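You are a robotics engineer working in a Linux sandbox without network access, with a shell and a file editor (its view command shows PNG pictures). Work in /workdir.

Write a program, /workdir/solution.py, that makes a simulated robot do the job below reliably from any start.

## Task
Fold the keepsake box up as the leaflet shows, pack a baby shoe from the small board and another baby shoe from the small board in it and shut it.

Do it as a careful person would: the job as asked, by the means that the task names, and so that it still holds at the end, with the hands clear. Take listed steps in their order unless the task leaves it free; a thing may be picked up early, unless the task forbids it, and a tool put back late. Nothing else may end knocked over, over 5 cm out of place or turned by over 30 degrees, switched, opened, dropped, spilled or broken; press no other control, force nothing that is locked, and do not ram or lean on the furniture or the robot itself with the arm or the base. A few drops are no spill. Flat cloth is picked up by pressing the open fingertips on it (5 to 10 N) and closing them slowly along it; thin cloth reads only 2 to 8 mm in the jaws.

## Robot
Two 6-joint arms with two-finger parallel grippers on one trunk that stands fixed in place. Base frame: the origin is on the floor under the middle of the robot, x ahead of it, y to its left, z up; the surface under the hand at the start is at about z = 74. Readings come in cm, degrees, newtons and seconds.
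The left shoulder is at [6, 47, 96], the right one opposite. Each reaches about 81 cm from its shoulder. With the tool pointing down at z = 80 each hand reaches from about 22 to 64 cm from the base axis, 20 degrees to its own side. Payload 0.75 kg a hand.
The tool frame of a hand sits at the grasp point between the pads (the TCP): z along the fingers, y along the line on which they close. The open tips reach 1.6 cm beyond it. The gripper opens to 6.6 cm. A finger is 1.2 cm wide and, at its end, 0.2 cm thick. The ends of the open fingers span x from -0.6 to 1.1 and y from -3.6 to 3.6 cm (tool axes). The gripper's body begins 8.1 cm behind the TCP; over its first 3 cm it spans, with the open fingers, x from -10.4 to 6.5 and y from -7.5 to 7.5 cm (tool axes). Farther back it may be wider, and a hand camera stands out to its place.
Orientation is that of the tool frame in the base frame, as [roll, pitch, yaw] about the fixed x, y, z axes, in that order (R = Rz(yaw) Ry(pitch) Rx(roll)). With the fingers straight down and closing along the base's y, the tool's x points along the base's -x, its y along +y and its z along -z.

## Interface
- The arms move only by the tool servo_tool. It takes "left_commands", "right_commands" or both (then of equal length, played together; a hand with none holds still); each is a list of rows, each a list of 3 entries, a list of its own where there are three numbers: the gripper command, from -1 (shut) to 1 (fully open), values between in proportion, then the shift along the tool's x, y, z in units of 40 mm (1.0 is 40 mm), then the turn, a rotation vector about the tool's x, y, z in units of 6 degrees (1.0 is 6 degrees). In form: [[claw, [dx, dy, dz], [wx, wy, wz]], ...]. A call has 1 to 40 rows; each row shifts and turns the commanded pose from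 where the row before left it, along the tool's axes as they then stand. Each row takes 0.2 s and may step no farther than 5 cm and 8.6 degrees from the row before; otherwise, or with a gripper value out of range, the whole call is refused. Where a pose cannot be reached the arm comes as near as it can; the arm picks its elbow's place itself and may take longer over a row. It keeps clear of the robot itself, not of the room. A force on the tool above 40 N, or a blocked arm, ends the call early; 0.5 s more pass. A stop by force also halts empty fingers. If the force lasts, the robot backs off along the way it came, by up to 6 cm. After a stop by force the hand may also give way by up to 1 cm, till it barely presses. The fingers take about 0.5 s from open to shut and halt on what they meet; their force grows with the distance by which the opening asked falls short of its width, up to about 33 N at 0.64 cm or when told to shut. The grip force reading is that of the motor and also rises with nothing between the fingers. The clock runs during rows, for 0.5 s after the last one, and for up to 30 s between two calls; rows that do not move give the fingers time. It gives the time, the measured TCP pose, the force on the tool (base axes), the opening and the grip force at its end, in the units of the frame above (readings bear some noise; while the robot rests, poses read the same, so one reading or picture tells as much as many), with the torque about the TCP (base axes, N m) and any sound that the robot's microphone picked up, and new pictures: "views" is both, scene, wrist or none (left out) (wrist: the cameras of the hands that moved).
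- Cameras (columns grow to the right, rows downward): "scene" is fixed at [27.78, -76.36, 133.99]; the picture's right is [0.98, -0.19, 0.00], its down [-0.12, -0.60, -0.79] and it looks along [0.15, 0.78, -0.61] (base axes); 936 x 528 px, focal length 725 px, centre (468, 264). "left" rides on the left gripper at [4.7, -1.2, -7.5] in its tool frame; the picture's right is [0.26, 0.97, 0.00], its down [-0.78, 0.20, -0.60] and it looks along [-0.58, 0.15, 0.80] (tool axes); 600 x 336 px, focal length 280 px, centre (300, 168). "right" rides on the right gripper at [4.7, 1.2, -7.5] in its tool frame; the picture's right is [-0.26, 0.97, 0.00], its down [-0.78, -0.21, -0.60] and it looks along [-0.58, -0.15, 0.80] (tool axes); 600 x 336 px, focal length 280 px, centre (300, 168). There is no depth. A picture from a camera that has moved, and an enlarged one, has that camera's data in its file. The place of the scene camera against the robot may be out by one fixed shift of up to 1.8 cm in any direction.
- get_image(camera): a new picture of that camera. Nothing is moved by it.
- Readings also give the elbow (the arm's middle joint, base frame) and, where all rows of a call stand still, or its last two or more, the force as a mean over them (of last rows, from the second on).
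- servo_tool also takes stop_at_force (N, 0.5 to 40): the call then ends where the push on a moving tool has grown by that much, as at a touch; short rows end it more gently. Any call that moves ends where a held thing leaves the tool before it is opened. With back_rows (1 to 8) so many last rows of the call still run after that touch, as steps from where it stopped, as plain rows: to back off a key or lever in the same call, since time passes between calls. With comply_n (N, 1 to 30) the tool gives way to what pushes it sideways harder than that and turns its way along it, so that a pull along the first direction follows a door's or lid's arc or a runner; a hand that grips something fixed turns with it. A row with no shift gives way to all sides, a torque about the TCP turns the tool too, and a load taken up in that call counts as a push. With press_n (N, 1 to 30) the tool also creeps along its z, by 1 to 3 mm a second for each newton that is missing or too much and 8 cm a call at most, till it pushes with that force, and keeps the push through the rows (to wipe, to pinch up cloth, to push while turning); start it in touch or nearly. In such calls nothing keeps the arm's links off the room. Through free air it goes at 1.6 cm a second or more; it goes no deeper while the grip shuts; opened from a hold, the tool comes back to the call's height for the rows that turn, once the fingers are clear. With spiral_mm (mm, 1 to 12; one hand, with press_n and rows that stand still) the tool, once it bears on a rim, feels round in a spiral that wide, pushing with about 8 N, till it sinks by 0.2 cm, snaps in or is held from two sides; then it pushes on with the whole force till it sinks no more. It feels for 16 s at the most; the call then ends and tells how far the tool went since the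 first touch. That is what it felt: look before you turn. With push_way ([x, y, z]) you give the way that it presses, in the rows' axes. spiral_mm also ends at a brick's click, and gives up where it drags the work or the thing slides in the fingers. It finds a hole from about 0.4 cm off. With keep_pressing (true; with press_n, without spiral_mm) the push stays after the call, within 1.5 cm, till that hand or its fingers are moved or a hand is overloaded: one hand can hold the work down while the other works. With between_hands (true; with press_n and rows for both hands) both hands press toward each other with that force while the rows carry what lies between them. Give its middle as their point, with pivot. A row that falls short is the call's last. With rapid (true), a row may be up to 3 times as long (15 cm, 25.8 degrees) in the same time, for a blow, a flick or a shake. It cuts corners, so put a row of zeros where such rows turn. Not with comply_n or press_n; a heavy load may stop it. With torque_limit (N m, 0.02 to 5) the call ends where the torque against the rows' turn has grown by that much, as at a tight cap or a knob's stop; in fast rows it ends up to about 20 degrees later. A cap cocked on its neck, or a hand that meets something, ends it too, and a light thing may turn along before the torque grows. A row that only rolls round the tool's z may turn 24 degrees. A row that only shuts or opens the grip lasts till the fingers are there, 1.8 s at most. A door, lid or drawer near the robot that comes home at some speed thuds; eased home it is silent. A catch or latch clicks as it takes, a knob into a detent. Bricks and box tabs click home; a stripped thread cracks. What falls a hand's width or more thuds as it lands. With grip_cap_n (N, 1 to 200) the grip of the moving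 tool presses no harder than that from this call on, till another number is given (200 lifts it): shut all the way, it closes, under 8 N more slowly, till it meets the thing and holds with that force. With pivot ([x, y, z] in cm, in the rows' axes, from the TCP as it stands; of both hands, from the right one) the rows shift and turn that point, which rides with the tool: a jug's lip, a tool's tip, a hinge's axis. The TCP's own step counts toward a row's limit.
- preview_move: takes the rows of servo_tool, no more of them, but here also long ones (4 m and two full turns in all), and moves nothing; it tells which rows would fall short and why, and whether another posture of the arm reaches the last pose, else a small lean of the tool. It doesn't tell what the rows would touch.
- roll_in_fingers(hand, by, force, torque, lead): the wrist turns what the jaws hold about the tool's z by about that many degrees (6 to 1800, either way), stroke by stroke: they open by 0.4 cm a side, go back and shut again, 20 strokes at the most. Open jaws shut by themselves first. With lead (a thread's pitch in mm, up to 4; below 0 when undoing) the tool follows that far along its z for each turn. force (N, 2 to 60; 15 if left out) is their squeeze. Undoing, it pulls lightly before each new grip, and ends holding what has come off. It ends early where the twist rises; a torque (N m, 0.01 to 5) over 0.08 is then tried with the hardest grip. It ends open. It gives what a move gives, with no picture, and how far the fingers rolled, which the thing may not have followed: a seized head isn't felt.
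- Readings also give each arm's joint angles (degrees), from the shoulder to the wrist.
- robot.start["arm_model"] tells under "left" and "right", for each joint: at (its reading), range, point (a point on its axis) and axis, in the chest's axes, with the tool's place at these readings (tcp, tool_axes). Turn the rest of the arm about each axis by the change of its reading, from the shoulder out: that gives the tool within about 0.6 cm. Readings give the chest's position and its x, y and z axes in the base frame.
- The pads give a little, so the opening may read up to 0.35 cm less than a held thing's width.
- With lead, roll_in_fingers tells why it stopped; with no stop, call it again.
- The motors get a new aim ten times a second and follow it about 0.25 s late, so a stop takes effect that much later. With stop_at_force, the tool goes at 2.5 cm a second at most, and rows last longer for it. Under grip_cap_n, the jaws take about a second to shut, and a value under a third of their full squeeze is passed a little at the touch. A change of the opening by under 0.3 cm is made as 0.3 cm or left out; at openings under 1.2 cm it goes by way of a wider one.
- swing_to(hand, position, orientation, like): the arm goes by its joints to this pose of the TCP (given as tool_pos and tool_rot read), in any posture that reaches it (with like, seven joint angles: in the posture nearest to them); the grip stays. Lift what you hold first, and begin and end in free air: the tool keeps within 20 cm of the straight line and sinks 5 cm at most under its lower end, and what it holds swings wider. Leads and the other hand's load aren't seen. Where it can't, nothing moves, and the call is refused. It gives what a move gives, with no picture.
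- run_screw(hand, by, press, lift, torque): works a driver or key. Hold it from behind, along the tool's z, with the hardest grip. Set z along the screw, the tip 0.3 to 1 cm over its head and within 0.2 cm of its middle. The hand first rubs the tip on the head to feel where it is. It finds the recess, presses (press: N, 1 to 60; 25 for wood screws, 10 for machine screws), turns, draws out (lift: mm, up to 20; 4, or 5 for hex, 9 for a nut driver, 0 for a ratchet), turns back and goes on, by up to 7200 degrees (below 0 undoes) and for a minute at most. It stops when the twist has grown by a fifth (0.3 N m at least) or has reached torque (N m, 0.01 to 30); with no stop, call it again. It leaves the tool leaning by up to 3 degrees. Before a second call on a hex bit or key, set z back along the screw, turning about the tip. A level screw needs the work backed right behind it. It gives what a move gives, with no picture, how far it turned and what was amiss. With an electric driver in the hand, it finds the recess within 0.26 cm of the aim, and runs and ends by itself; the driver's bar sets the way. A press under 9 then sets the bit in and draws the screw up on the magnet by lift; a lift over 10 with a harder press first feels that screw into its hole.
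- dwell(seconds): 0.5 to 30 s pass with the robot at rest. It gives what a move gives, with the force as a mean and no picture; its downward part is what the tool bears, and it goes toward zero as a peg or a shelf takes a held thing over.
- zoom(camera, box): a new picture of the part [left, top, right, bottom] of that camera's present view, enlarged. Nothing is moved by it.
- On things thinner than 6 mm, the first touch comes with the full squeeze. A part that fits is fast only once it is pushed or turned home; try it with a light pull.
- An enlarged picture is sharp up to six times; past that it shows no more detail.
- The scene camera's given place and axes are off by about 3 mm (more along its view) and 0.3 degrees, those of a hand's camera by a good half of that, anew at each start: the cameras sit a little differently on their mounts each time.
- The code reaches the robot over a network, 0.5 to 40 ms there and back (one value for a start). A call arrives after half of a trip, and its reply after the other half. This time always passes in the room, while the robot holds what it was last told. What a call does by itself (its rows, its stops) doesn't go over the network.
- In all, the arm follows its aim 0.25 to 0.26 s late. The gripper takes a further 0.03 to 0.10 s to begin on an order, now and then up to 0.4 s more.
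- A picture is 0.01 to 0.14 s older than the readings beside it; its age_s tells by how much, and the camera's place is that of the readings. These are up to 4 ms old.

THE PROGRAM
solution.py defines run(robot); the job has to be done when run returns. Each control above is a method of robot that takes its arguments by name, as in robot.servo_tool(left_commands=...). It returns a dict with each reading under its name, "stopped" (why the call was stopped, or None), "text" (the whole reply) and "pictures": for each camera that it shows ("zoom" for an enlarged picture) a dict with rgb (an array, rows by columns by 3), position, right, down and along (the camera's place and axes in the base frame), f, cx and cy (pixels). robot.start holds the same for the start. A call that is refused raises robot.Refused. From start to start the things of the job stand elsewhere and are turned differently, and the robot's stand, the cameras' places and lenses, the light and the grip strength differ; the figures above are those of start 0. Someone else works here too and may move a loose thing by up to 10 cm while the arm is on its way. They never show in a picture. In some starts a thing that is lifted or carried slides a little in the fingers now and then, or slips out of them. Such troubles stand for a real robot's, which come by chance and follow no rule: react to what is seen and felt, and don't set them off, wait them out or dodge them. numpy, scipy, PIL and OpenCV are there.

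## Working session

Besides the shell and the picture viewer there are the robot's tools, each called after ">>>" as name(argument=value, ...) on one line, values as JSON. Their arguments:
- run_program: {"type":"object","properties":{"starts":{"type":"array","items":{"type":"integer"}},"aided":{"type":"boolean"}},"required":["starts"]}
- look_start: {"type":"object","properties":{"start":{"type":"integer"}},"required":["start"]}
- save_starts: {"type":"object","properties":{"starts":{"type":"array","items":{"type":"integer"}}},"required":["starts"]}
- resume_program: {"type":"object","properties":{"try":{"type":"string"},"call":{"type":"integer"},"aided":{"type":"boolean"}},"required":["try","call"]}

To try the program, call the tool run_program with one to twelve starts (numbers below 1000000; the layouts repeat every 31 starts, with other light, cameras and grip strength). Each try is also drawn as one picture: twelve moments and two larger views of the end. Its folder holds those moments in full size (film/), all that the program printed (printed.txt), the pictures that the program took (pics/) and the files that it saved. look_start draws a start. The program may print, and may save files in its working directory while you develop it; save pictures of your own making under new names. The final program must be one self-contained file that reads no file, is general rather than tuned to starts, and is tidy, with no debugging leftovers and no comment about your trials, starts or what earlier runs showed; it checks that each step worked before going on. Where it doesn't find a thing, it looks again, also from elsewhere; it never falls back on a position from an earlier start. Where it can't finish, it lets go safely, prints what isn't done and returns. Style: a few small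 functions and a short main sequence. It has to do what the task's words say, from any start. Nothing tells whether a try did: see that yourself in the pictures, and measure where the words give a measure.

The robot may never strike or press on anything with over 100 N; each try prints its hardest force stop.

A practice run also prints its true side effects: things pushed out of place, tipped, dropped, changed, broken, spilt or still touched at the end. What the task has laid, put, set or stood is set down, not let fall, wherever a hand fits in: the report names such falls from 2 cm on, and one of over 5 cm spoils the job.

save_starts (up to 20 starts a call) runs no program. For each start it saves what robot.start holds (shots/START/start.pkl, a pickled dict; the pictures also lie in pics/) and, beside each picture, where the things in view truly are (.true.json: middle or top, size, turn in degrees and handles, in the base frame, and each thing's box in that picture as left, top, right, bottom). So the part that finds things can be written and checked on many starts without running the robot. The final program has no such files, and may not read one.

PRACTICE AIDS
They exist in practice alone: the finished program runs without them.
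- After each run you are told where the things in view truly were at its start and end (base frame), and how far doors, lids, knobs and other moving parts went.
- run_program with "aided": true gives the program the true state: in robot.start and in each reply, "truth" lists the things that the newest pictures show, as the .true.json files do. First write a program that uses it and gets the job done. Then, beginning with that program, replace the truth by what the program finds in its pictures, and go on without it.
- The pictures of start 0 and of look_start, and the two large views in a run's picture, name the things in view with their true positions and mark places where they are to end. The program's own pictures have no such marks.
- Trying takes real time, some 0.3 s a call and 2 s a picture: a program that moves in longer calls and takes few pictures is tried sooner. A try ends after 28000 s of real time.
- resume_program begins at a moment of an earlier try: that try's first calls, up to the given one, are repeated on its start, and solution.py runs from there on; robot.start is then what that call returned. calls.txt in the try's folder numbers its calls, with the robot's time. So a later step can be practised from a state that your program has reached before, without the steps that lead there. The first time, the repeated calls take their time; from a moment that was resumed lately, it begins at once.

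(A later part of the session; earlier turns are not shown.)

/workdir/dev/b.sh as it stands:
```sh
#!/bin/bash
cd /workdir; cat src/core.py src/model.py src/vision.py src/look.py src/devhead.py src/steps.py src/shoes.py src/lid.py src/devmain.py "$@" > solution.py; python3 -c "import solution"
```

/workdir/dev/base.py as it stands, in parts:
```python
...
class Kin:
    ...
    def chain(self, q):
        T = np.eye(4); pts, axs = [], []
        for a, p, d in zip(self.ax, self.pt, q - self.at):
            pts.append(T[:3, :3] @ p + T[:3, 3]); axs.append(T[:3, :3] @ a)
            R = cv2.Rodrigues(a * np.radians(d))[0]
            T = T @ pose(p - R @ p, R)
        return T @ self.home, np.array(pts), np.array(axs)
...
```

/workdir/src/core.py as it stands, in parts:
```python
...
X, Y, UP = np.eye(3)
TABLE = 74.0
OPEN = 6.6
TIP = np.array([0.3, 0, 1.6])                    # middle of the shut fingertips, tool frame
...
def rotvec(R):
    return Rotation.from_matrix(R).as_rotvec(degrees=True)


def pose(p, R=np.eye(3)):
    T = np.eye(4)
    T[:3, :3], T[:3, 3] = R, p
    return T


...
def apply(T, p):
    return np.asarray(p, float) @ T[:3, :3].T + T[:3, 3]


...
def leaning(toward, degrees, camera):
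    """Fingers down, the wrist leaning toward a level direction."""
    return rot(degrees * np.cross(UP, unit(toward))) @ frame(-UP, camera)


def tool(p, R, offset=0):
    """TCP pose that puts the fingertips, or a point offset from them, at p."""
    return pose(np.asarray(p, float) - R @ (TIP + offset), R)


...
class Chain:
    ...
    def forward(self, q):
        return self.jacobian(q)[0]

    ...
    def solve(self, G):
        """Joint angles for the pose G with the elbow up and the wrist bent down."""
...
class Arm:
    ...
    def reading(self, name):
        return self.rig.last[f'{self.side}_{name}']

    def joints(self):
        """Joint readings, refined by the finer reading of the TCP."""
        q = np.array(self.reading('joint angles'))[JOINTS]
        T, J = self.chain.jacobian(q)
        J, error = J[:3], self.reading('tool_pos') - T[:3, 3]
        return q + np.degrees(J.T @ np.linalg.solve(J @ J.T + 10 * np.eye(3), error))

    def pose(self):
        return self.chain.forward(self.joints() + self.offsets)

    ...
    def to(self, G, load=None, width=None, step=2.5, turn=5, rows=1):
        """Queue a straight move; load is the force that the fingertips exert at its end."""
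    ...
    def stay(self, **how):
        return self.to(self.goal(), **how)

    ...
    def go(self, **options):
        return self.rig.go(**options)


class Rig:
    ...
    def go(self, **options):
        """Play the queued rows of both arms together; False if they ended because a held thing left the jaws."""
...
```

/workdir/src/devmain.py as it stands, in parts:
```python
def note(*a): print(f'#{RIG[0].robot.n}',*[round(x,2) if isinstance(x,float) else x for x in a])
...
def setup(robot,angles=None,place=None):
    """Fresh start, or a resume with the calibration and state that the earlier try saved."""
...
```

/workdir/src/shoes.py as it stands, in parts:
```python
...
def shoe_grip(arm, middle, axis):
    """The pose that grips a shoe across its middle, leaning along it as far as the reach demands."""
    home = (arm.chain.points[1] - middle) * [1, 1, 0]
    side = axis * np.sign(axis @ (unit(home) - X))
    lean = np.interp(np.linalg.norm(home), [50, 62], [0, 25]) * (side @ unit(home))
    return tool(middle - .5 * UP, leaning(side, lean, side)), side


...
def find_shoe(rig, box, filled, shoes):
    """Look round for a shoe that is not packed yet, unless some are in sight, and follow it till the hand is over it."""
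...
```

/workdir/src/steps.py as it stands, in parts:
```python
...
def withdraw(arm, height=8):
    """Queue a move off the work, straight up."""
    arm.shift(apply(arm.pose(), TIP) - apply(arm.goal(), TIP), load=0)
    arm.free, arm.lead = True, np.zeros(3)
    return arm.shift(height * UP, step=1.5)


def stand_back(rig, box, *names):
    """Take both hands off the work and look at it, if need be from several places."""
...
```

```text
truly, at the start (base frame, cm): keepsake box middle [37.2, -3.9, 74.1], turned 159.0 degrees; baby shoe middle [37.2, 35.4, 76.2], turned -108.0 degrees; keepsake box inside top [37.1, -4.1, 74.3], turned 159.0 degrees; baby shoe middle [50.7, 31.5, 76.2], turned -103.0 degrees; keepsake box right side middle [27.0, 0.0, 74.1], turned to -0.0 degrees (shut 90.0, open 0.0); keepsake box right back ear middle [23.1, -10.1, 74.1], turned to 0.0 degrees (shut 90.0, open 0.0); keepsake box back wall middle [33.3, -14.1, 74.1], turned to -0.0 degrees (shut 90.0, open 0.0); keepsake box right front ear middle [30.8, 10.0, 74.1], turned to -0.0 degrees (shut 90.0, open 0.0); keepsake box front wall middle [41.1, 6.3, 74.1], turned to -0.0 degrees (shut 90.0, open 0.0); keepsake box wall top middle [42.2, 9.2, 74.1], turned to -0.0 degrees (shut 90.0, open 0.0); small board middle [43.9, 33.5, 74.2], turned -106.0 degrees; keepsake box left side middle [47.4, -7.8, 74.1], turned to -0.0 degrees (shut 90.0, open 0.0); keepsake box right lid wing middle [20.3, -20.6, 74.1], turned to 0.0 degrees (shut 90.0, open 0.0); keepsake box inner wall middle [43.2, 12.0, 74.1], turned to -0.0 degrees (shut 90.0, open 0.0); keepsake box left back ear middle [43.5, -17.8, 74.1], turned to 0.0 degrees (shut 90.0, open 0.0); keepsake box lid middle [29.6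, -23.8, 74.1], turned to 0.0 degrees (shut 90.0, open 0.0)
truly, at the end (base frame, cm): keepsake box wall top middle [35.6, 3.7, 79.7], turned to 81.4 degrees (shut 90.0, open 0.0); keepsake box front wall middle [35.6, 4.0, 76.9], turned to 89.6 degrees (shut 90.0, open 0.0); keepsake box inner wall middle [35.6, 3.3, 77.0], turned to 97.8 degrees (shut 90.0, open 0.0); small board middle [43.9, 33.4, 74.2], turned -106.0 degrees; keepsake box lid middle [35.7, -4.9, 79.3], turned to 94.4 degrees (shut 90.0, open 0.0); keepsake box right side middle [27.5, -4.3, 76.9], turned to 89.7 degrees (shut 90.0, open 0.0); keepsake box right lid wing middle [28.1, -4.7, 77.2], turned to 91.9 degrees (shut 90.0, open 0.0); keepsake box back wall middle [35.8, -12.5, 76.9], turned to 87.9 degrees (shut 90.0, open 0.0); keepsake box right back ear middle [30.6, -12.1, 76.9], turned to 89.6 degrees (shut 90.0, open 0.0); keepsake box left side middle [43.9, -4.1, 76.9], turned to 89.7 degrees (shut 90.0, open 0.0); keepsake box leaflet middle [67.5, 1.0, 87.3], turned -106.0 degrees
truly, parts that move: keepsake box right side turns from 90 (shut) to 0 (open) degrees: -0 at the start, -0 to 150.3 on the way, 89.7 at the end; keepsake box right back ear turns from 90 (shut) to 0 (open) degrees: 0 at the start, -43.1 to 154.1 on the way, 89.6 at the end; keepsake box back wall turns from 90 (shut) to 0 (open) degrees: -0 at the start, -0.6 to 90.5 on the way, 87.9 at the end; keepsake box right front ear turns from 90 (shut) to 0 (open) degrees: -0 at the start, -43.1 to 154.6 on the way, 89.6 at the end; keepsake box front wall turns from 90 (shut) to 0 (open) degrees: -0 at the start, -1.2 to 90.5 on the way, 89.6 at the end; keepsake box wall top turns from 90 (shut) to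 0 (open) degrees: -0 at the start, -0.1 to 98.2 on the way, 81.4 at the end; keepsake box left side turns from 90 (shut) to 0 (open) degrees: -0 at the start, -0 to 149.4 on the way, 89.7 at the end; keepsake box right lid wing turns from 90 (shut) to 0 (open) degrees: 0 at the start, 0 to 160.6 on the way, 91.9 at the end

start 11: the program ran to its end; ended at 769 s after 440 calls; force stops 0; side effects: none; picture: runs/074_start11/film.png
truly, at the start (base frame, cm): keepsake box middle [48.2, -8.9, 74.1], turned 170.0 degrees; baby shoe middle [52.5, 24.5, 76.2], turned -88.0 degrees; keepsake box inside top [48.2, -9.1, 74.3], turned 170.0 degrees; baby shoe middle [38.5, 24.7, 76.2], turned -93.0 degrees; small board middle [45.5, 24.7, 74.2], turned -91.0 degrees; keepsake box right side middle [37.4, -7.1, 74.1], turned to -0.0 degrees (shut 90.0, open 0.0); keepsake box right back ear middle [35.6, -17.7, 74.1], turned to 0.0 degrees (shut 90.0, open 0.0); keepsake box right front ear middle [39.3, 3.5, 74.1], turned to -0.0 degrees (shut 90.0, open 0.0); keepsake box inner wall middle [51.1, 7.9, 74.1], turned to -0.0 degrees (shut 90.0, open 0.0); keepsake box wall top middle [50.5, 4.9, 74.1], turned to -0.0 degrees (shut 90.0, open 0.0); keepsake box right lid wing middle [34.9, -28.6, 74.1], turned to 0.0 degrees (shut 90.0, open 0.0); keepsake box back wall middle [46.3, -19.7, 74.1], turned to -0.0 degrees (shut 90.0, open 0.0); keepsake box front wall middle [50.0, 1.9, 74.1], turned to -0.0 degrees (shut 90.0, open 0.0); keepsake box lid middle [44.6, -29.9, 74.1], turned to 0.0 degrees (shut 90.0, open 0.0)
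truly, at the end (base frame, cm): keepsake box middle [32.5, 6.4, 74.1], turned -180.0 degrees; baby shoe middle [52.5, 24.5, 76.2], turned -88.0 degrees; keepsake box inside top [32.5, 6.2, 74.3], turned -180.0 degrees; baby shoe middle [38.5, 24.7, 76.2], turned -93.0 degrees; keepsake box left back ear middle [37.8, -1.5, 76.9], turned to 89.2 degrees (shut 90.0, open 0.0); keepsake box right back ear middle [27.3, -1.5, 76.9], turned to 89.8 degrees (shut 90.0, open 0.0); keepsake box right side middle [24.4, 6.4, 76.9], turned to 89.9 degrees (shut 90.0, open 0.0); keepsake box left side middle [40.7, 6.4, 76.9], turned to 89.7 degrees (shut 90.0, open 0.0); keepsake box back wall middle [32.6, -4.5, 74.2], turned to 0.0 degrees (shut 90.0, open 0.0); keepsake box wall top middle [32.5, 14.2, 79.7], turned to 80.3 degrees (shut 90.0, open 0.0); keepsake box lid middle [32.6, -14.9, 74.2], turned to -0.0 degrees (shut 90.0, open 0.0); keepsake box inner wall middle [32.5, 13.9, 77.0], turned to 98.9 degrees (shut 90.0, open 0.0); keepsake box left lid wing middle [42.4, -15.2, 74.2], turned to 0.2 degrees (shut 90.0, open 0.0); keepsake box right lid wing middle [22.8, -15.3, 74.2], turned to 0.2 degrees (shut 90.0, open 0.0); keepsake box front wall middle [32.5, 14.6, 76.9], turned to 89.6 degrees (shut 90.0, open 0.0); keepsake box lid flap middle [32.7, -24.9, 74.2], turned to 0.2 degrees (shut 90.0, open 0.0)
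truly, parts that move: keepsake box right side turns from 90 (shut) to 0 (open) degrees: -0 at the start, -0 to 153.1 on the way, 89.9 at the end; keepsake box right back ear turns from 90 (shut) to 0 (open) degrees: 0 at the start, -53.7 to 153.1 on the way, 89.8 at the end; keepsake box right front ear turns from 90 (shut) to 0 (open) degrees: -0 at the start, -53.7 to 154.5 on the way, 89.6 at the end; keepsake box inner wall turns from 90 (shut) to 0 (open) degrees: -0 at the start, -0 to 109.5 on the way, 98.9 at the end; keepsake box wall top turns from 90 (shut) to 0 (open) degrees: -0 at the start, -0 to 98.2 on the way, 80.3 at the end; keepsake box right lid wing turns from 90 (shut) to 0 (open) degrees: 0 at the start, 0 to 0.3 on the way, 0.2 at the end; keepsake box back wall turns from 90 (shut) to 0 (open) degrees: -0 at the start, -0.9 to 0.5 on the way, 0 at the end; keepsake box front wall turns from 90 (shut) to 0 (open) degrees: -0 at the start, -2.1 to 90.5 on the way, 89.6 at the end

start 12: the program ran to its end; ended at 1228 s after 713 calls; force stops 0; side effects: none; picture: runs/074_start12/film.png
truly, at the start (base frame, cm): keepsake box middle [42.2, -7.6, 74.1], turned -166.0 degrees; baby shoe middle [32.8, 32.8, 76.2], turned -111.0 degrees; keepsake box inside top [42.3, -7.7, 74.3], turned -166.0 degrees; baby shoe middle [46.0, 28.2, 76.2], turned -106.0 degrees; small board middle [39.4, 30.5, 74.2], turned -109.0 degrees; keepsake box right side middle [31.6, -10.2, 74.1], turned to -0.0 degrees (shut 90.0, open 0.0); keepsake box right front ear middle [29.1, 0.3, 74.1], turned to -0.0 degrees (shut 90.0, open 0.0); keepsake box inner wall middle [38.1, 9.0, 74.1], turned to -0.0 degrees (shut 90.0, open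 0.0); keepsake box wall top middle [38.9, 6.0, 74.1], turned to -0.0 degrees (shut 90.0, open 0.0); keepsake box right back ear middle [34.2, -20.6, 74.1], turned to 0.0 degrees (shut 90.0, open 0.0); keepsake box front wall middle [39.6, 3.0, 74.1], turned to -0.0 degrees (shut 90.0, open 0.0); keepsake box left front ear middle [50.2, 5.5, 74.1], turned to -0.0 degrees (shut 90.0, open 0.0); keepsake box back wall middle [44.8, -18.2, 74.1], turned to -0.0 degrees (shut 90.0, open 0.0); keepsake box right lid wing middle [37.9, -31.0, 74.1], turned to 0.0 degrees (shut 90.0, open 0.0); keepsake box left side middle [52.8, -5.0, 74.1], turned to -0.0 degrees (shut 90.0, open 0.0); keepsake box lid middle [47.3, -28.3, 74.1], turned to 0.0 degrees (shut 90.0, open 0.0)
truly, at the end (base frame, cm): keepsake box wall top middle [35.0, 2.6, 79.7], turned to 80.6 degrees (shut 90.0, open 0.0); keepsake box front wall middle [35.0, 2.9, 76.9], turned to 89.6 degrees (shut 90.0, open 0.0); keepsake box inner wall middle [35.0, 2.2, 77.0], turned to 98.6 degrees (shut 90.0, open 0.0); small board middle [39.4, 30.4, 74.2], turned -109.0 degrees; keepsake box lid middle [34.9, -6.0, 79.4], turned to 94.0 degrees (shut 90.0, open 0.0); keepsake box right side middle [26.8, -5.2, 76.9], turned to 89.8 degrees (shut 90.0, open 0.0); keepsake box right lid wing middle [27.3, -5.6, 77.3], turned to 92.5 degrees (shut 90.0, open 0.0); keepsake box back wall middle [34.8, -13.5, 76.9], turned to 87.8 degrees (shut 90.0, open 0.0); keepsake box left side middle [43.0, -5.4, 76.9], turned to 91.1 degrees (shut 90.0, open 0.0); keepsake box leaflet middle [68.0, -1.3, 87.3], turned -82.0 degrees
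truly, parts that move: keepsake box right side turns from 90 (shut) to 0 (open) degrees: -0 at the start, -0 to 149.7 on the way, 89.8 at the end; keepsake box right front ear turns from 90 (shut) to 0 (open) degrees: -0 at the start, -39 to 153.7 on the way, 89.6 at the end; keepsake box inner wall turns from 90 (shut) to 0 (open) degrees: -0 at the start, -0 to 109.7 on the way, 98.6 at the end; keepsake box wall top turns from 90 (shut) to 0 (open) degrees: -0 at the start, -0.1 to 98.3 on the way, 80.6 at the end; keepsake box right back ear turns from 90 (shut) to 0 (open) degrees: 0 at the start, -39 to 153.8 on the way, 89.5 at the end; keepsake box front wall turns from 90 (shut) to 0 (open) degrees: -0 at the start, -2.5 to 90.5 on the way, 89.6 at the end; keepsake box left front ear turns from 90 (shut) to 0 (open) degrees: -0 at the start, -69.7 to 152.1 on the way, 89.6 at the end; keepsake box back wall turns from 90 (shut) to 0 (open) degrees: -0 at the start, -0.3 to 90.4 on the way, 87.8 at the end

start 14: the program ran to its end; ended at 1289 s after 740 calls; force stops 0; side effects: none; picture: runs/074_start14/film.png
truly, at the start (base frame, cm): keepsake box middle [38.4, -8.5, 74.1], turned 166.0 degrees; baby shoe middle [47.4, 23.2, 76.2], turned -83.0 degrees; keepsake box inside top [38.3, -8.6, 74.3], turned 166.0 degrees; baby shoe middle [33.4, 22.1, 76.2], turned -88.0 degrees; keepsake box right side middle [27.8, -5.8, 74.1], turned to -0.0 degrees (shut 90.0, open 0.0); keepsake box back wall middle [35.7, -19.1, 74.1], turned to -0.0 degrees (shut 90.0, open 0.0); keepsake box right back ear middle [25.1, -16.2, 74.1], turned to 0.0 degrees (shut 90.0, open 0.0); keepsake box front wall middle [41.1, 2.1, 74.1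], turned to -0.0 degrees (shut 90.0, open 0.0); keepsake box right front ear middle [30.5, 4.6, 74.1], turned to -0.0 degrees (shut 90.0, open 0.0); small board middle [40.4, 22.7, 74.2], turned -86.0 degrees; keepsake box left side middle [48.9, -11.2, 74.1], turned to -0.0 degrees (shut 90.0, open 0.0); keepsake box wall top middle [41.9, 5.1, 74.1], turned to -0.0 degrees (shut 90.0, open 0.0); keepsake box left back ear middle [46.3, -21.6, 74.1], turned to 0.0 degrees (shut 90.0, open 0.0); keepsake box inner wall middle [42.6, 8.0, 74.1], turned to 0.0 degrees (shut 90.0, open 0.0); keepsake box left front ear middle [51.6, -0.8, 74.1], turned to -0.0 degrees (shut 90.0, open 0.0); keepsake box lid middle [33.1, -29.1, 74.1], turned to 0.0 degrees (shut 90.0, open 0.0)
truly, at the end (base frame, cm): keepsake box wall top middle [35.3, 3.1, 79.7], turned to 81.3 degrees (shut 90.0, open 0.0); small board middle [40.4, 22.7, 74.2], turned -86.0 degrees; keepsake box front wall middle [35.3, 3.4, 76.9], turned to 89.6 degrees (shut 90.0, open 0.0); keepsake box inner wall middle [35.3, 2.7, 77.0], turned to 97.9 degrees (shut 90.0, open 0.0); keepsake box lid middle [35.2, -5.5, 79.4], turned to 93.8 degrees (shut 90.0, open 0.0); keepsake box right side middle [27.0, -4.7, 76.9], turned to 89.5 degrees (shut 90.0, open 0.0); keepsake box right lid wing middle [27.5, -5.2, 77.3], turned to 89.6 degrees (shut 90.0, open 0.0); keepsake box back wall middle [35.1, -13.1, 76.9], turned to 87.8 degrees (shut 90.0, open 0.0); keepsake box left side middle [43.3, -4.9, 76.9], turned to 90.9 degrees (shut 90.0, open 0.0)
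truly, parts that move: keepsake box right side turns from 90 (shut) to 0 (open) degrees: -0 at the start, -0 to 150.2 on the way, 89.5 at the end; keepsake box back wall turns from 90 (shut) to 0 (open) degrees: -0 at the start, -0.7 to 90.4 on the way, 87.8 at the end; keepsake box right back ear turns from 90 (shut) to 0 (open) degrees: 0 at the start, -41.1 to 153.9 on the way, 89.5 at the end; keepsake box front wall turns from 90 (shut) to 0 (open) degrees: -0 at the start, -3.5 to 90.5 on the way, 89.6 at the end; keepsake box right front ear turns from 90 (shut) to 0 (open) degrees: -0 at the start, -41.2 to 153.7 on the way, 89.6 at the end; keepsake box left side turns from 90 (shut) to 0 (open) degrees: -0 at the start, -0 to 155.9 on the way, 90.9 at the end; keepsake box wall top turns from 90 (shut) to 0 (open) degrees: -0 at the start, -0.1 to 98.4 on the way, 81.3 at the end; keepsake box left back ear turns from 90 (shut) to 0 (open) degrees: 0 at the start, -60.8 to 153.5 on the way, 89.5 at the end

start 15: the program ran to its end; ended at 1236 s after 705 calls; force stops 0; side effects: none; picture: runs/074_start15/film.png
truly, at the start (base frame, cm): keepsake box middle [42.7, -6.3, 74.1], turned -166.0 degrees; baby shoe middle [32.0, 23.7, 76.2], turned -84.0 degrees; keepsake box inside top [42.7, -6.5, 74.3], turned -166.0 degrees; baby shoe middle [45.9, 25.6, 76.2], turned -79.0 degrees; keepsake box right side middle [32.1, -9.0, 74.1], turned to -0.0 degrees (shut 90.0, open 0.0); small board middle [38.9, 24.7, 74.2], turned -82.0 degrees; keepsake box right back ear middle [34.7, -19.4, 74.1], turned to 0.0 degrees (shut 90.0, open 0.0); keepsake box right front ear middle [29.5, 1.5, 74.1], turned to -0.0 degrees (shut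 90.0, open 0.0); keepsake box back wall middle [45.4, -16.9, 74.1], turned to -0.0 degrees (shut 90.0, open 0.0); keepsake box front wall middle [40.0, 4.3, 74.1], turned to -0.0 degrees (shut 90.0, open 0.0); keepsake box wall top middle [39.3, 7.3, 74.1], turned to -0.0 degrees (shut 90.0, open 0.0); keepsake box inner wall middle [38.6, 10.2, 74.1], turned to -0.0 degrees (shut 90.0, open 0.0); keepsake box left side middle [53.3, -3.7, 74.1], turned to -0.0 degrees (shut 90.0, open 0.0); keepsake box right lid wing middle [38.4, -29.7, 74.1], turned to 0.0 degrees (shut 90.0, open 0.0); keepsake box left back ear middle [55.9, -14.1, 74.1], turned to 0.0 degrees (shut 90.0, open 0.0); keepsake box lid middle [47.9, -27.0, 74.1], turned to 0.0 degrees (shut 90.0, open 0.0)
truly, at the end (base frame, cm): keepsake box wall top middle [35.5, 3.6, 79.7], turned to 80.8 degrees (shut 90.0, open 0.0); small board middle [39.0, 24.7, 74.2], turned -82.0 degrees; keepsake box front wall middle [35.5, 3.9, 76.9], turned to 89.6 degrees (shut 90.0, open 0.0); keepsake box inner wall middle [35.5, 3.2, 77.0], turned to 98.4 degrees (shut 90.0, open 0.0); keepsake box lid flap middle [35.5, 2.8, 76.9], turned to 85.8 degrees (shut 90.0, open 0.0); keepsake box lid middle [35.4, -5.0, 79.4], turned to 94.0 degrees (shut 90.0, open 0.0); keepsake box right side middle [27.3, -4.2, 76.9], turned to 89.9 degrees (shut 90.0, open 0.0); keepsake box right lid wing middle [27.8, -4.6, 77.3], turned to 90.9 degrees (shut 90.0, open 0.0); keepsake box back wall middle [35.4, -12.5, 76.9], turned to 87.8 degrees (shut 90.0, open 0.0); keepsake box left side middle [43.6, -4.3, 76.9], turned to 91.1 degrees (shut 90.0, open 0.0); red network plug middle [41.3, -64.6, 75.8], turned 0.0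 degrees; black power plug middle [36.5, -69.3, 75.8], turned 0.0 degrees
truly, parts that move: keepsake box right side turns from 90 (shut) to 0 (open) degrees: -0 at the start, -0 to 151.5 on the way, 89.9 at the end; keepsake box right back ear turns from 90 (shut) to 0 (open) degrees: 0 at the start, -48.1 to 154.1 on the way, 89.5 at the end; keepsake box right front ear turns from 90 (shut) to 0 (open) degrees: -0 at the start, -48.1 to 152.6 on the way, 89.6 at the end; keepsake box back wall turns from 90 (shut) to 0 (open) degrees: -0 at the start, -0.7 to 90.4 on the way, 87.8 at the end; keepsake box front wall turns from 90 (shut) to 0 (open) degrees: -0 at the start, -3 to 90.5 on the way, 89.6 at the end; keepsake box wall top turns from 90 (shut) to 0 (open) degrees: -0 at the start, -0 to 98.5 on the way, 80.8 at the end; keepsake box inner wall turns from 90 (shut) to 0 (open) degrees: -0 at the start, -0.1 to 109.8 on the way, 98.4 at the end; keepsake box left side turns from 90 (shut) to 0 (open) degrees: -0 at the start, -0 to 157.8 on the way, 91.1 at the end

start 16: the program ran to its end; ended at 1262 s after 727 calls; force stops 0; side effects: none; picture: runs/074_start16/film.png
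truly, at the start (base frame, cm): keepsake box middle [36.5, -4.9, 74.1], turned -172.0 degrees; baby shoe middle [45.7, 25.9, 76.2], turned 92.0 degrees; keepsake box inside top [36.5, -5.1, 74.3], turned -172.0 degrees; baby shoe middle [31.7, 24.9, 76.2], turned 97.0 degrees; keepsake box right side middle [25.7, -6.4, 74.1], turned to -0.0 degrees (shut 90.0, open 0.0); keepsake box right front ear middle [24.2, 4.2, 74.1], turned to -0.0 degrees (shut 90.0, open 0.0); keepsake box right back ear middle [27.2, -17.1, 74.1], turned to 0.0 degrees (shut 90.0, open 0.0); keepsake box front wall middle [35.0, 5.9, 74.1], turned to -0.0 degrees (shut 90.0, open 0.0); keepsake box back wall middle [38.0, -15.8, 74.1], turned to -0.0 degrees (shut 90.0, open 0.0); keepsake box wall top middle [34.5, 8.9, 74.1], turned to -0.0 degrees (shut 90.0, open 0.0); keepsake box inner wall middle [34.1, 12.0, 74.1], turned to -0.0 degrees (shut 90.0, open 0.0); keepsake box left side middle [47.3, -3.4, 74.1], turned to -0.0 degrees (shut 90.0, open 0.0); keepsake box left front ear middle [45.8, 7.2, 74.1], turned to -0.0 degrees (shut 90.0, open 0.0); keepsake box left back ear middle [48.8, -14.1, 74.1], turned to 0.0 degrees (shut 90.0, open 0.0); small board middle [38.7, 25.4, 74.2], turned 94.0 degrees; keepsake box right lid wing middle [29.7, -27.7, 74.1], turned to 0.0 degrees (shut 90.0, open 0.0)
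truly, at the end (base frame, cm): keepsake box wall top middle [34.9, 3.6, 79.7], turned to 82.1 degrees (shut 90.0, open 0.0); small board middle [38.7, 25.4, 74.2], turned 94.0 degrees; keepsake box front wall middle [34.9, 3.9, 76.9], turned to 89.6 degrees (shut 90.0, open 0.0); keepsake box inner wall middle [34.9, 3.2, 77.0], turned to 97.3 degrees (shut 90.0, open 0.0); keepsake box lid middle [34.9, -5.0, 79.4], turned to 94.1 degrees (shut 90.0, open 0.0); keepsake box right side middle [26.7, -4.2, 76.9], turned to 89.6 degrees (shut 90.0, open 0.0); keepsake box right lid wing middle [27.2, -4.7, 77.3], turned to 91.4 degrees (shut 90.0, open 0.0); keepsake box back wall middle [34.9, -12.5, 76.9], turned to 87.8 degrees (shut 90.0, open 0.0); keepsake box left side middle [43.0, -4.3, 76.9], turned to 90.5 degrees (shut 90.0, open 0.0); red network plug middle [36.3, -64.6, 75.8], turned 0.0 degrees; black power plug middle [31.5, -69.3, 75.8], turned 0.0 degrees
truly, parts that move: keepsake box right side turns from 90 (shut) to 0 (open) degrees: -0 at the start, -0 to 150.3 on the way, 89.6 at the end; keepsake box right front ear turns from 90 (shut) to 0 (open) degrees: -0 at the start, -43.1 to 154.1 on the way, 89.6 at the end; keepsake box right back ear turns from 90 (shut) to 0 (open) degrees: 0 at the start, -43 to 153.4 on the way, 89.5 at the end; keepsake box front wall turns from 90 (shut) to 0 (open) degrees: -0 at the start, -3.7 to 90.5 on the way, 89.6 at the end; keepsake box back wall turns from 90 (shut) to 0 (open) degrees: -0 at the start, -1.2 to 90.5 on the way, 87.8 at the end; keepsake box wall top turns from 90 (shut) to 0 (open) degrees: -0 at the start, -0 to 98.4 on the way, 82.1 at the end; keepsake box inner wall turns from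 90 (shut) to 0 (open) degrees: -0 at the start, -0 to 109 on the way, 97.3 at the end; keepsake box left side turns from 90 (shut) to 0 (open) degrees: -0 at the start, -0 to 155.8 on the way, 90.5 at the end
```

```bash
cd /workdir; ls runs | tail -13 | tr '\n' ' '; for d in runs/07[4-9]* runs/08*; do echo "== $d"; grep -E "TROUBLE|LOST|STOP|STAGE (shut|shoes)|SHORT|Not done" $d/log.txt | grep -v "left the tool" | cut -c1-200; tail -2 $d/printed.txt | cut -c1-200; done
```

```text
073_start9 074_start0 074_start10 074_start11 074_start12 074_start14 074_start15 074_start16 074_start4 074_start5 074_start6 074_start7 074_start8 == runs/074_start0
#150 LOST 1.1 12 14 11 ahead2.36 g1.79 [-7.8  3.9  1.6] F[ 2.1 -3.2 -2.3] w6.61  [40.9, -8.2, -13.0]
#150 TROUBLE the finger slipped off the near wall
#676 STAGE shoes
#740 STAGE shut
== runs/074_start10
#637 STAGE shoes
#701 STAGE shut
== runs/074_start11
SHORT 397 right hand out of reach, approached as far as the arm can: row 1 (row 1: the arm would meet the robot's body; short by 0.8 cm and 0.0 degrees)
SHORT 401 left hand out of reach, approached as far as the arm can: row 22 (row 22: the arm would meet the other arm; short by 0.5 cm and 3.0 degrees)
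#404 TROUBLE the box is not to be seen
SHORT 405 left hand out of reach, approached as far as the arm can: row 3 (row 3: the arm would meet the other arm; short by 1.1 cm and 4.0 degrees)
SHORT 409 left hand out of reach, approached as far as the arm can: row 4 (row 4: the arm would meet the other arm; short by 0.9 cm and 6.0 degrees)
#412 TROUBLE the box is not to be seen
SHORT 413 left hand out of reach, approached as far as the arm can: row 2 (row 2: the arm would meet the other arm; short by 1.4 cm and 6.0 degrees)
SHORT 417 left hand out of reach, approached as far as the arm can: row 8 (row 8: the arm would meet the other arm; short by 0.4 cm and 3.0 degrees)
#420 TROUBLE the box is not to be seen
SHORT 421 right hand out of reach, approached as far as the arm can: row 1 (row 1: the arm would meet the other arm; short by 1.2 cm and 4.0 degrees)
SHORT 428 right hand out of reach, approached as far as the arm can: row 2 (row 2: the arm would meet the other arm; short by 0.4 cm and 1.0 degrees)
SHORT 432 left hand out of reach, approached as far as the arm can: row 1 (row 1: the arm would meet the other arm; short by 2.6 cm and 6.0 degrees)
#435 TROUBLE the box is not to be seen
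STOP 436 stopped in row 4 (right hand): the arm was blocked (hand on the other arm); the commanded pose is now the measured one
#440 Not done: a move was stopped: stopped in row 4 (right hand): the arm was blocked (hand on the other arm); the commanded pose is now the measured one
== runs/074_start12
#649 STAGE shoes
#713 STAGE shut
== runs/074_start14
#549 LOST 0.7 4 0 11 ahead1.51 g0.90 [ -0.1 -28.8   0.8] F[ 0.  -0.1 -2.7] w6.59  [32.2, 6.6, 7.0]
#549 TROUBLE the finger slipped off the flap
#676 STAGE shoes
#740 STAGE shut
== runs/074_start15
#641 STAGE shoes
#705 STAGE shut
== runs/074_start16
#149 LOST 1.1 11 9 11 ahead2.28 g1.66 [-7.9  3.9  1.5] F[ 2.7 -2.8 -1.5] w6.6  [40.8, -8.3, -14.0]
#149 TROUBLE the finger slipped off the near wall
#663 STAGE shoes
#727 STAGE shut
== runs/074_start4
#596 TROUBLE the shoe is not in the jaws
#615 TROUBLE the shoe is not in the jaws
#634 TROUBLE the shoe is not in the jaws
#653 TROUBLE the shoe is not in the jaws
#672 TROUBLE the shoe is not in the jaws
#683 Not done: a shoe is not packed
== runs/074_start5
#632 STAGE shoes
#696 STAGE shut
== runs/074_start6
#656 STAGE shoes
#720 STAGE shut
== runs/074_start7
#480 LOST 0.7 4 0 11 ahead1.24 g0.74 [ -8.  -23.1   1.4] F[-0.1 -0.2 -1.5] w6.56  [32.3, 5.5, 20.0]
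#480 TROUBLE the finger slipped off the near wing
#676 STAGE shoes
#740 STAGE shut
== runs/074_start8
#615 TROUBLE the shoe is not in the jaws
#677 STAGE shoes
#741 STAGE shut
== runs/08*grep: runs/08*/log.txt: No such file or directory
tail: cannot open 'runs/08*/printed.txt' for reading: No such file or directory
```

```bash
cd /workdir; echo == 4; awk '/STAGE edges/{f=1} f' runs/074_start4/log.txt | sed -E 's/ moved \[[^]]*\]//' | head -24 | cut -c1-210; echo == 8; awk '/STAGE edges/{f=1} f' runs/074_start8/log.txt | sed -E 's/ moved \[[^]]*\]//' | sed -n '1,48p' | grep -E "around|grip|carried|STOP|SOUND|TROUBLE|open|shoes|^#[0-9]+ \[" | cut -c1-170; echo == 11; awk '/STAGE front/{f=1} f' runs/074_start11/log.txt | head -7 | cut -c1-200; sed -n 386,400p runs/074_start11/calls.txt | cut -c1-100
```

```text
== 4
#577 STAGE edges
#581 look stand_back [166, 223] [32.5  6.8  8.3] err [0.  0.5 0.3] far back ear:94>92(90) near back ear:86>96(90)
#584 shoes [48.8 30.7] -21 | [36.6 36.2] -15 | true [(49.6, 30.5, 76.2, -26.0, 0), (36.8, 36.2, 76.2, -21.0, 0)]
#587 shoes [48.7 31.1] -25 | [36.6 36.5] -21 | true [(49.6, 30.5, 76.2, -26.0, 0), (36.8, 36.2, 76.2, -21.0, 0)]
#590 shoes [36.7 36.5] -21 | true [(49.6, 30.5, 76.2, -26.0, 0), (36.8, 36.2, 76.2, -21.0, 0)]
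#592 around [ 8.5 28.9  1.8] F[ 0.9 -1.1  0.6] w6.6  [32.5, 6.3, 8.0]
#592 [ 0.1  0.1 -0. ]
#593 grip [ 8.3 28.9  1.8] F[ 2.8 -1.  -0.6] w3.65  [32.5, 6.3, 8.0]
#593 [-0.1  0.2 -0. ] 12.2
STOP 594 stopped in row 4 (left hand): the held thing left the tool; the commanded pose is now the measured one
#595 open [ 8.5 28.7  5.6] F[ 0.4 -0.4  0.2] w4.28  [32.5, 6.3, 8.0]
#596 TROUBLE the shoe is not in the jaws
#600 look stand_back [153, 229] [32.4  6.8  8.3] err [-0.1  0.5  0.3] !near back ear:96(90)
#603 shoes [52.2 29.2] 31 | [41.2 35.7] 62 | true [(49.6, 30.5, 76.2, -26.0, 0), (36.9, 36.3, 76.2, -18.0, 0)]
#606 shoes [36.9 36.2] -14 | true [(49.6, 30.5, 76.2, -26.0, 0), (36.9, 36.3, 76.2, -18.0, 0)]
#609 shoes [36.7 36.5] -17 | true [(49.6, 30.5, 76.2, -26.0, 0), (36.9, 36.3, 76.2, -18.0, 0)]
#611 around [ 8.5 28.8  1.8] F[0.2 0.2 0.2] w6.58  [32.5, 6.3, 8.0]
#611 [-0.1 -0.   0. ]
#612 grip [ 8.5 28.9  1.7] F[1.6 0.9 0.3] w3.74  [32.5, 6.3, 8.0]
#612 [-0.1  0.  -0.1] 12.5
STOP 613 stopped in row 4 (left hand): the held thing left the tool; the commanded pose is now the measured one
#614 open [ 8.8 28.8  5.9] F[ 1.7  1.2 -0.2] w4.3  [32.5, 6.3, 8.0]
#615 TROUBLE the shoe is not in the jaws
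#619 look stand_back [154, 255] [32.4  6.8  8.3] err [-0.1  0.5  0.3] !near back ear:96(90)
== 8
#602 shoes [44.5 23.4] -12 | [31.1 26.5] -19 | true [(31.4, 26.4, 76.2, -16.0, 0), (45.0, 23.0, 76.2, -11.0, 0)]
#605 shoes [44.4 23.6] -13 | [31.1 26.7] -18 | true [(31.4, 26.4, 76.2, -16.0, 0), (45.0, 23.0, 76.2, -11.0, 0)]
#608 shoes [44.  23.6] -12 | [31.  26.6] -18 | true [(31.4, 26.4, 76.2, -16.0, 0), (45.0, 23.0, 76.2, -11.0, 0)]
#610 around [ 1.5 19.7  1.8] F[ 0.3 -0.1  1. ] w6.6  [32.0, 6.6, 7.0]
#610 [ 0.2 -0.   0. ]
#611 grip [ 1.4 19.7  1.9] F[ 1.6 -2.  -0.3] w3.6  [32.0, 6.6, 7.0]
#611 [0.1 0.  0.1] 11.4
#612 carried [ 1.2 19.8  9.2] F[-0.4  0.1 -1.5] w3.6  [32.0, 6.6, 7.0]
#612 [-0.2  0.1 -0.1] [(31.2, 26.4, 83.6, -17.0, 0), (45.0, 23.0, 76.2, -11.0, 0)]
STOP 613 stopped in row 10 (left hand): the held thing left the tool; the commanded pose is now the measured one
#614 open [ 0.  -3.4  8.9] F[ 1.  -1.5  0.1] w4.3  [32.0, 6.6, 7.0]
#615 TROUBLE the shoe is not in the jaws
#622 shoes [44.7 22.8] -0 | [34.1  5.1] 1 | true [(34.5, 4.9, 76.1, 3.0, 0), (45.0, 23.0, 76.2, -11.0, 0)]
#625 shoes [46. 22.] 18 | [34.2  5.2] 2 | true [(34.5, 4.9, 76.1, 3.0, 0), (45.0, 23.0, 76.2, -11.0, 0)]
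#628 shoes [46.8 21. ] 33 | [34.2  5.1] 1 | true [(34.5, 4.9, 76.1, 3.0, 0), (45.0, 23.0, 76.2, -11.0, 0)]
#630 around [ 1.9 -2.   1.6] F[-0.7  1.6  1.2] w6.6  [32.0, 6.6, 7.0]
#630 [ 0.2 -0.1 -0.2]
#631 grip [ 1.9 -2.2  2. ] F[ 1.9 -3.5 -0.6] w3.6  [32.0, 6.5, 7.0]
#631 [ 0.1 -0.2  0.2] 12.4
#632 carried [ 1.7 -1.9  9.2] F[ 0.   0.2 -2.5] w3.6  [32.0, 6.5, 7.0]
#632 [-0.1  0.  -0.1] [(34.2, 4.8, 83.4, 2.0, 0), (45.0, 23.0, 76.2, -11.0, 0)]
#633 carried [-0.  -3.6  9.2] F[-1.5  4.  -0.4] w3.6  [32.0, 6.5, 7.0]
#633 [-0.1  0.   0. ] [(32.7, 3.0, 83.4, 8.0, 0), (45.0, 23.0, 76.2, -11.0, 0)]
#637 carried [-0.1 -3.7  9. ] F[ 0.2 -0.8  1.5] w3.6  [32.0, 6.5, 7.0]
#637 [-0.1 -0.1  0.1] [(32.7, 3.0, 83.2, 8.0, 1), (45.0, 23.0, 76.2, -11.0, 0)]
#638 carried [ 0.1 -3.6  2.9] F[ 0.3 -0.4  0.1] w3.6  [32.0, 6.5, 7.0]
#638 [ 0.1  0.  -0. ] [(32.9, 3.1, 77.1, 8.0, 0), (45.0, 23.0, 76.2, -11.0, 0)]
#639 carried [ 0.2 -3.4  1.8] F[-0.8  1.9  6.5] w3.6  [32.0, 6.5, 7.0]
#639 [0.2 0.2 0.2] [(32.9, 3.3, 76.1, 9.0, 0), (45.0, 23.0, 76.2, -11.0, 0)]
#640 open [ 0.2 -3.5  1.6] F[ 0.1 -0.8  1.6] w4.9  [32.1, 6.4, 7.0]
#648 shoes [44.9 22.6] 4 | [32.7  3.4] 7 | true [(33.0, 3.2, 76.1, 9.0, 0), (45.0, 23.0, 76.2, -11.0, 0)]
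#651 shoes [44.5 23.4] -13 | true [(33.0, 3.2, 76.1, 9.0, 0), (45.0, 23.0, 76.2, -11.0, 0)]
#654 shoes [44.6 23.4] -13 | true [(33.0, 3.2, 76.1, 9.0, 0), (45.0, 23.0, 76.2, -11.0, 0)]
#657 shoes [44.7 23.4] -13 | true [(33.0, 3.2, 76.1, 9.0, 0), (45.0, 23.0, 76.2, -11.0, 0)]
#659 around [14.6 14.9  1.9] F[-2.3  2.4  0.7] w6.6  [32.1, 6.4, 7.0]
#659 [ 0.2 -0.   0.1]
#660 grip [14.5 15.   1.8] F[ 2.6 -0.7 -0.1] w3.64  [32.1, 6.4, 7.0]
#660 [ 0.1 -0.  -0. ] 11.5
#661 carried [14.4 15.   9.2] F[-0.1  0.1 -2.1] w3.64  [32.1, 6.4, 7.0]
#661 [-0.1  0.  -0.1] [(33.0, 3.2, 76.1, 9.0, 0), (44.8, 22.8, 83.6, -11.0, 0)]
#662 carried [-0.   2.2  9. ] F[-1.3  3.3  0.2] w3.62  [32.1, 6.4, 7.0]
#662 [-0.1  0.2 -0.2] [(33.0, 3.2, 76.1, 9.0, 0), (32.1, 8.6, 83.5, 9.0, 0)]
== 11
#389 STAGE front
#393 look approach [162, 44] [35.4 -8.7  0.9] moved [ 0.2 -0.3  0.2] err [ 0.2  0.1 -0.1]
SHORT 397 right hand out of reach, approached as far as the arm can: row 1 (row 1: the arm would meet the robot's body; short by 0.8 cm and 0.0 degrees)
#400 look stand_back [150, 18] [33.2  6.7 -0.3] moved [ 0.2 -0.3 -0.3] err [0.2 0.2 0.7]
SHORT 401 left hand out of reach, approached as far as the arm can: row 22 (row 22: the arm would meet the other arm; short by 0.5 cm and 3.0 degrees)
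#404 look approach [33, 21] [33.2  6.4 -0.5] moved [-0.  -0.2 -0.2] err [ 0.2 -0.1  0.5]
#404 TROUBLE the box is not to be seen
386 714.7 s servo_tool
387 715.7 s dwell
388 715.8 s get_image
389 715.8 s get_image
390 723.4 s servo_tool
391 724.4 s dwell
392 724.5 s get_image
393 724.5 s get_image
394 726.0 s servo_tool
395 729.8 s servo_tool
396 731.5 s servo_tool
397 732.3 s servo_tool
398 733.4 s dwell
399 733.4 s get_image
400 733.5 s get_image
```

```bash
cd /workdir; grep -E "grip|STOP" runs/074_start4/log.txt | tail -10 | cut -c1-120; grep -A1 -h " grip " runs/074_start*/log.txt | grep -v "^--" | paste - - | sed -E 's/.* w([0-9.]+) .*\] ([0-9.]+)$/\1:\2/' | tr '\n' ' '
cat > src/e3.py <<'EOF'
def run(robot):
    rig, box = setup(robot)
    left, right = rig.arms
    stand_back(rig, box)
    for lean, z, width, y in ((20, 3.5, 3.5, 7), (20, 3.5, 3.5, -5), (20, 4.1, 3.5, 7), (10, 3.5, 3.5, 7), (20, 3.5, 6.6, 7)):
        out = []
        for x in (25, 24, 23, 22, 21):
            G = tool([x, y, TABLE + z], leaning(-Y, lean, Y)); A = right.chain.forward(right.joints())
            G = right.chain.forward(right.chain.solve(G)[0] - right.offsets)
            rows = []
            for B in (pose(10 * UP + 8 * X) @ G, pose(8 * X) @ G, G):
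                D = np.linalg.inv(A) @ B; A = B
                rows.append([2 * width / OPEN - 1, (D[:3, 3] / 4).tolist(), (rotvec(D[:3, :3]) / 6).tolist()])
            out.append(f"{x}:{rig.robot.preview_move(right_commands=rows)['text'][:130]}")
        note(lean, z, width, y, *out)
    for cap in (14, 22, 200, 14, 22, 200):
        middle, axis = find_shoe(rig, box, (), [])
        G, side = shoe_grip(left, middle, axis)
        def rel(tag):
            tip = apply(left.pose(), TIP); s = min(rig.robot.shoes, key=lambda s: np.linalg.norm(tip[:2] - s[:2]))
            note(cap, tag, (s[:3] - tip) @ G[:3, :3], s[2:], left.reading('grip_width'), left.reading('grasp_force'))
        left.to(pose(3.5 * UP) @ G).to(G, step=1).go()
        left.to(G, width=0, rows=8).go(grip_cap_n=cap); rel('grip')
        ok = left.to(pose(7.5 * UP) @ G, step=1.5).go(); rel('up')
        ok = ok and left.to(pose(7.5 * UP - 20 * Y) @ G).to(pose(7.5 * UP) @ G).go(); rel('side')
        ok = ok and left.to(G, step=1).go(); rel('down')
        left.stay(width=OPEN, rows=4).go(grip_cap_n=200)
        withdraw(left).go()
EOF
dev/b.sh src/e3.py
```

```text
#593 grip [ 8.3 28.9  1.8] F[ 2.8 -1.  -0.6] w3.65  [32.5, 6.3, 8.0]
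STOP 594 stopped in row 4 (left hand): the held thing left the tool; the commanded pose is now the measured one
#612 grip [ 8.5 28.9  1.7] F[1.6 0.9 0.3] w3.74  [32.5, 6.3, 8.0]
STOP 613 stopped in row 4 (left hand): the held thing left the tool; the commanded pose is now the measured one
#631 grip [ 8.8 28.9  1.9] F[ 2.  -0.3  0.6] w3.59  [32.5, 6.3, 8.0]
STOP 632 stopped in row 3 (left hand): the held thing left the tool; the commanded pose is now the measured one
#650 grip [20.6 21.1  2.4] F[0.9 0.7 2.2] w2.95  [32.5, 6.3, 8.0]
STOP 651 stopped in row 1 (left hand): the held thing left the tool; the commanded pose is now the measured one
#669 grip [20.5 21.4  1.8] F[ 2.5 -0.3  1.1] w3.64  [32.5, 6.3, 8.0]
STOP 670 stopped in row 3 (left hand): the held thing left the tool; the commanded pose is now the measured one
3.61:12.5 3.57:12.2 3.6:12.1 3.55:12.0 3.54:12.0 3.59:13.5 3.6:12.4 3.6:11.8 3.6:11.3 3.56:12.0 3.71:12.5 3.67:12.2 3.65:12.2 3.74:12.5 3.59:13.0 2.95:0.0 3.64:12.1 3.58:11.3 3.63:12.3 3.61:12.6 3.67:12.3 3.82:12.8 3.88:11.6 3.6:11.4 3.6:12.4 3.64:11.5 
```

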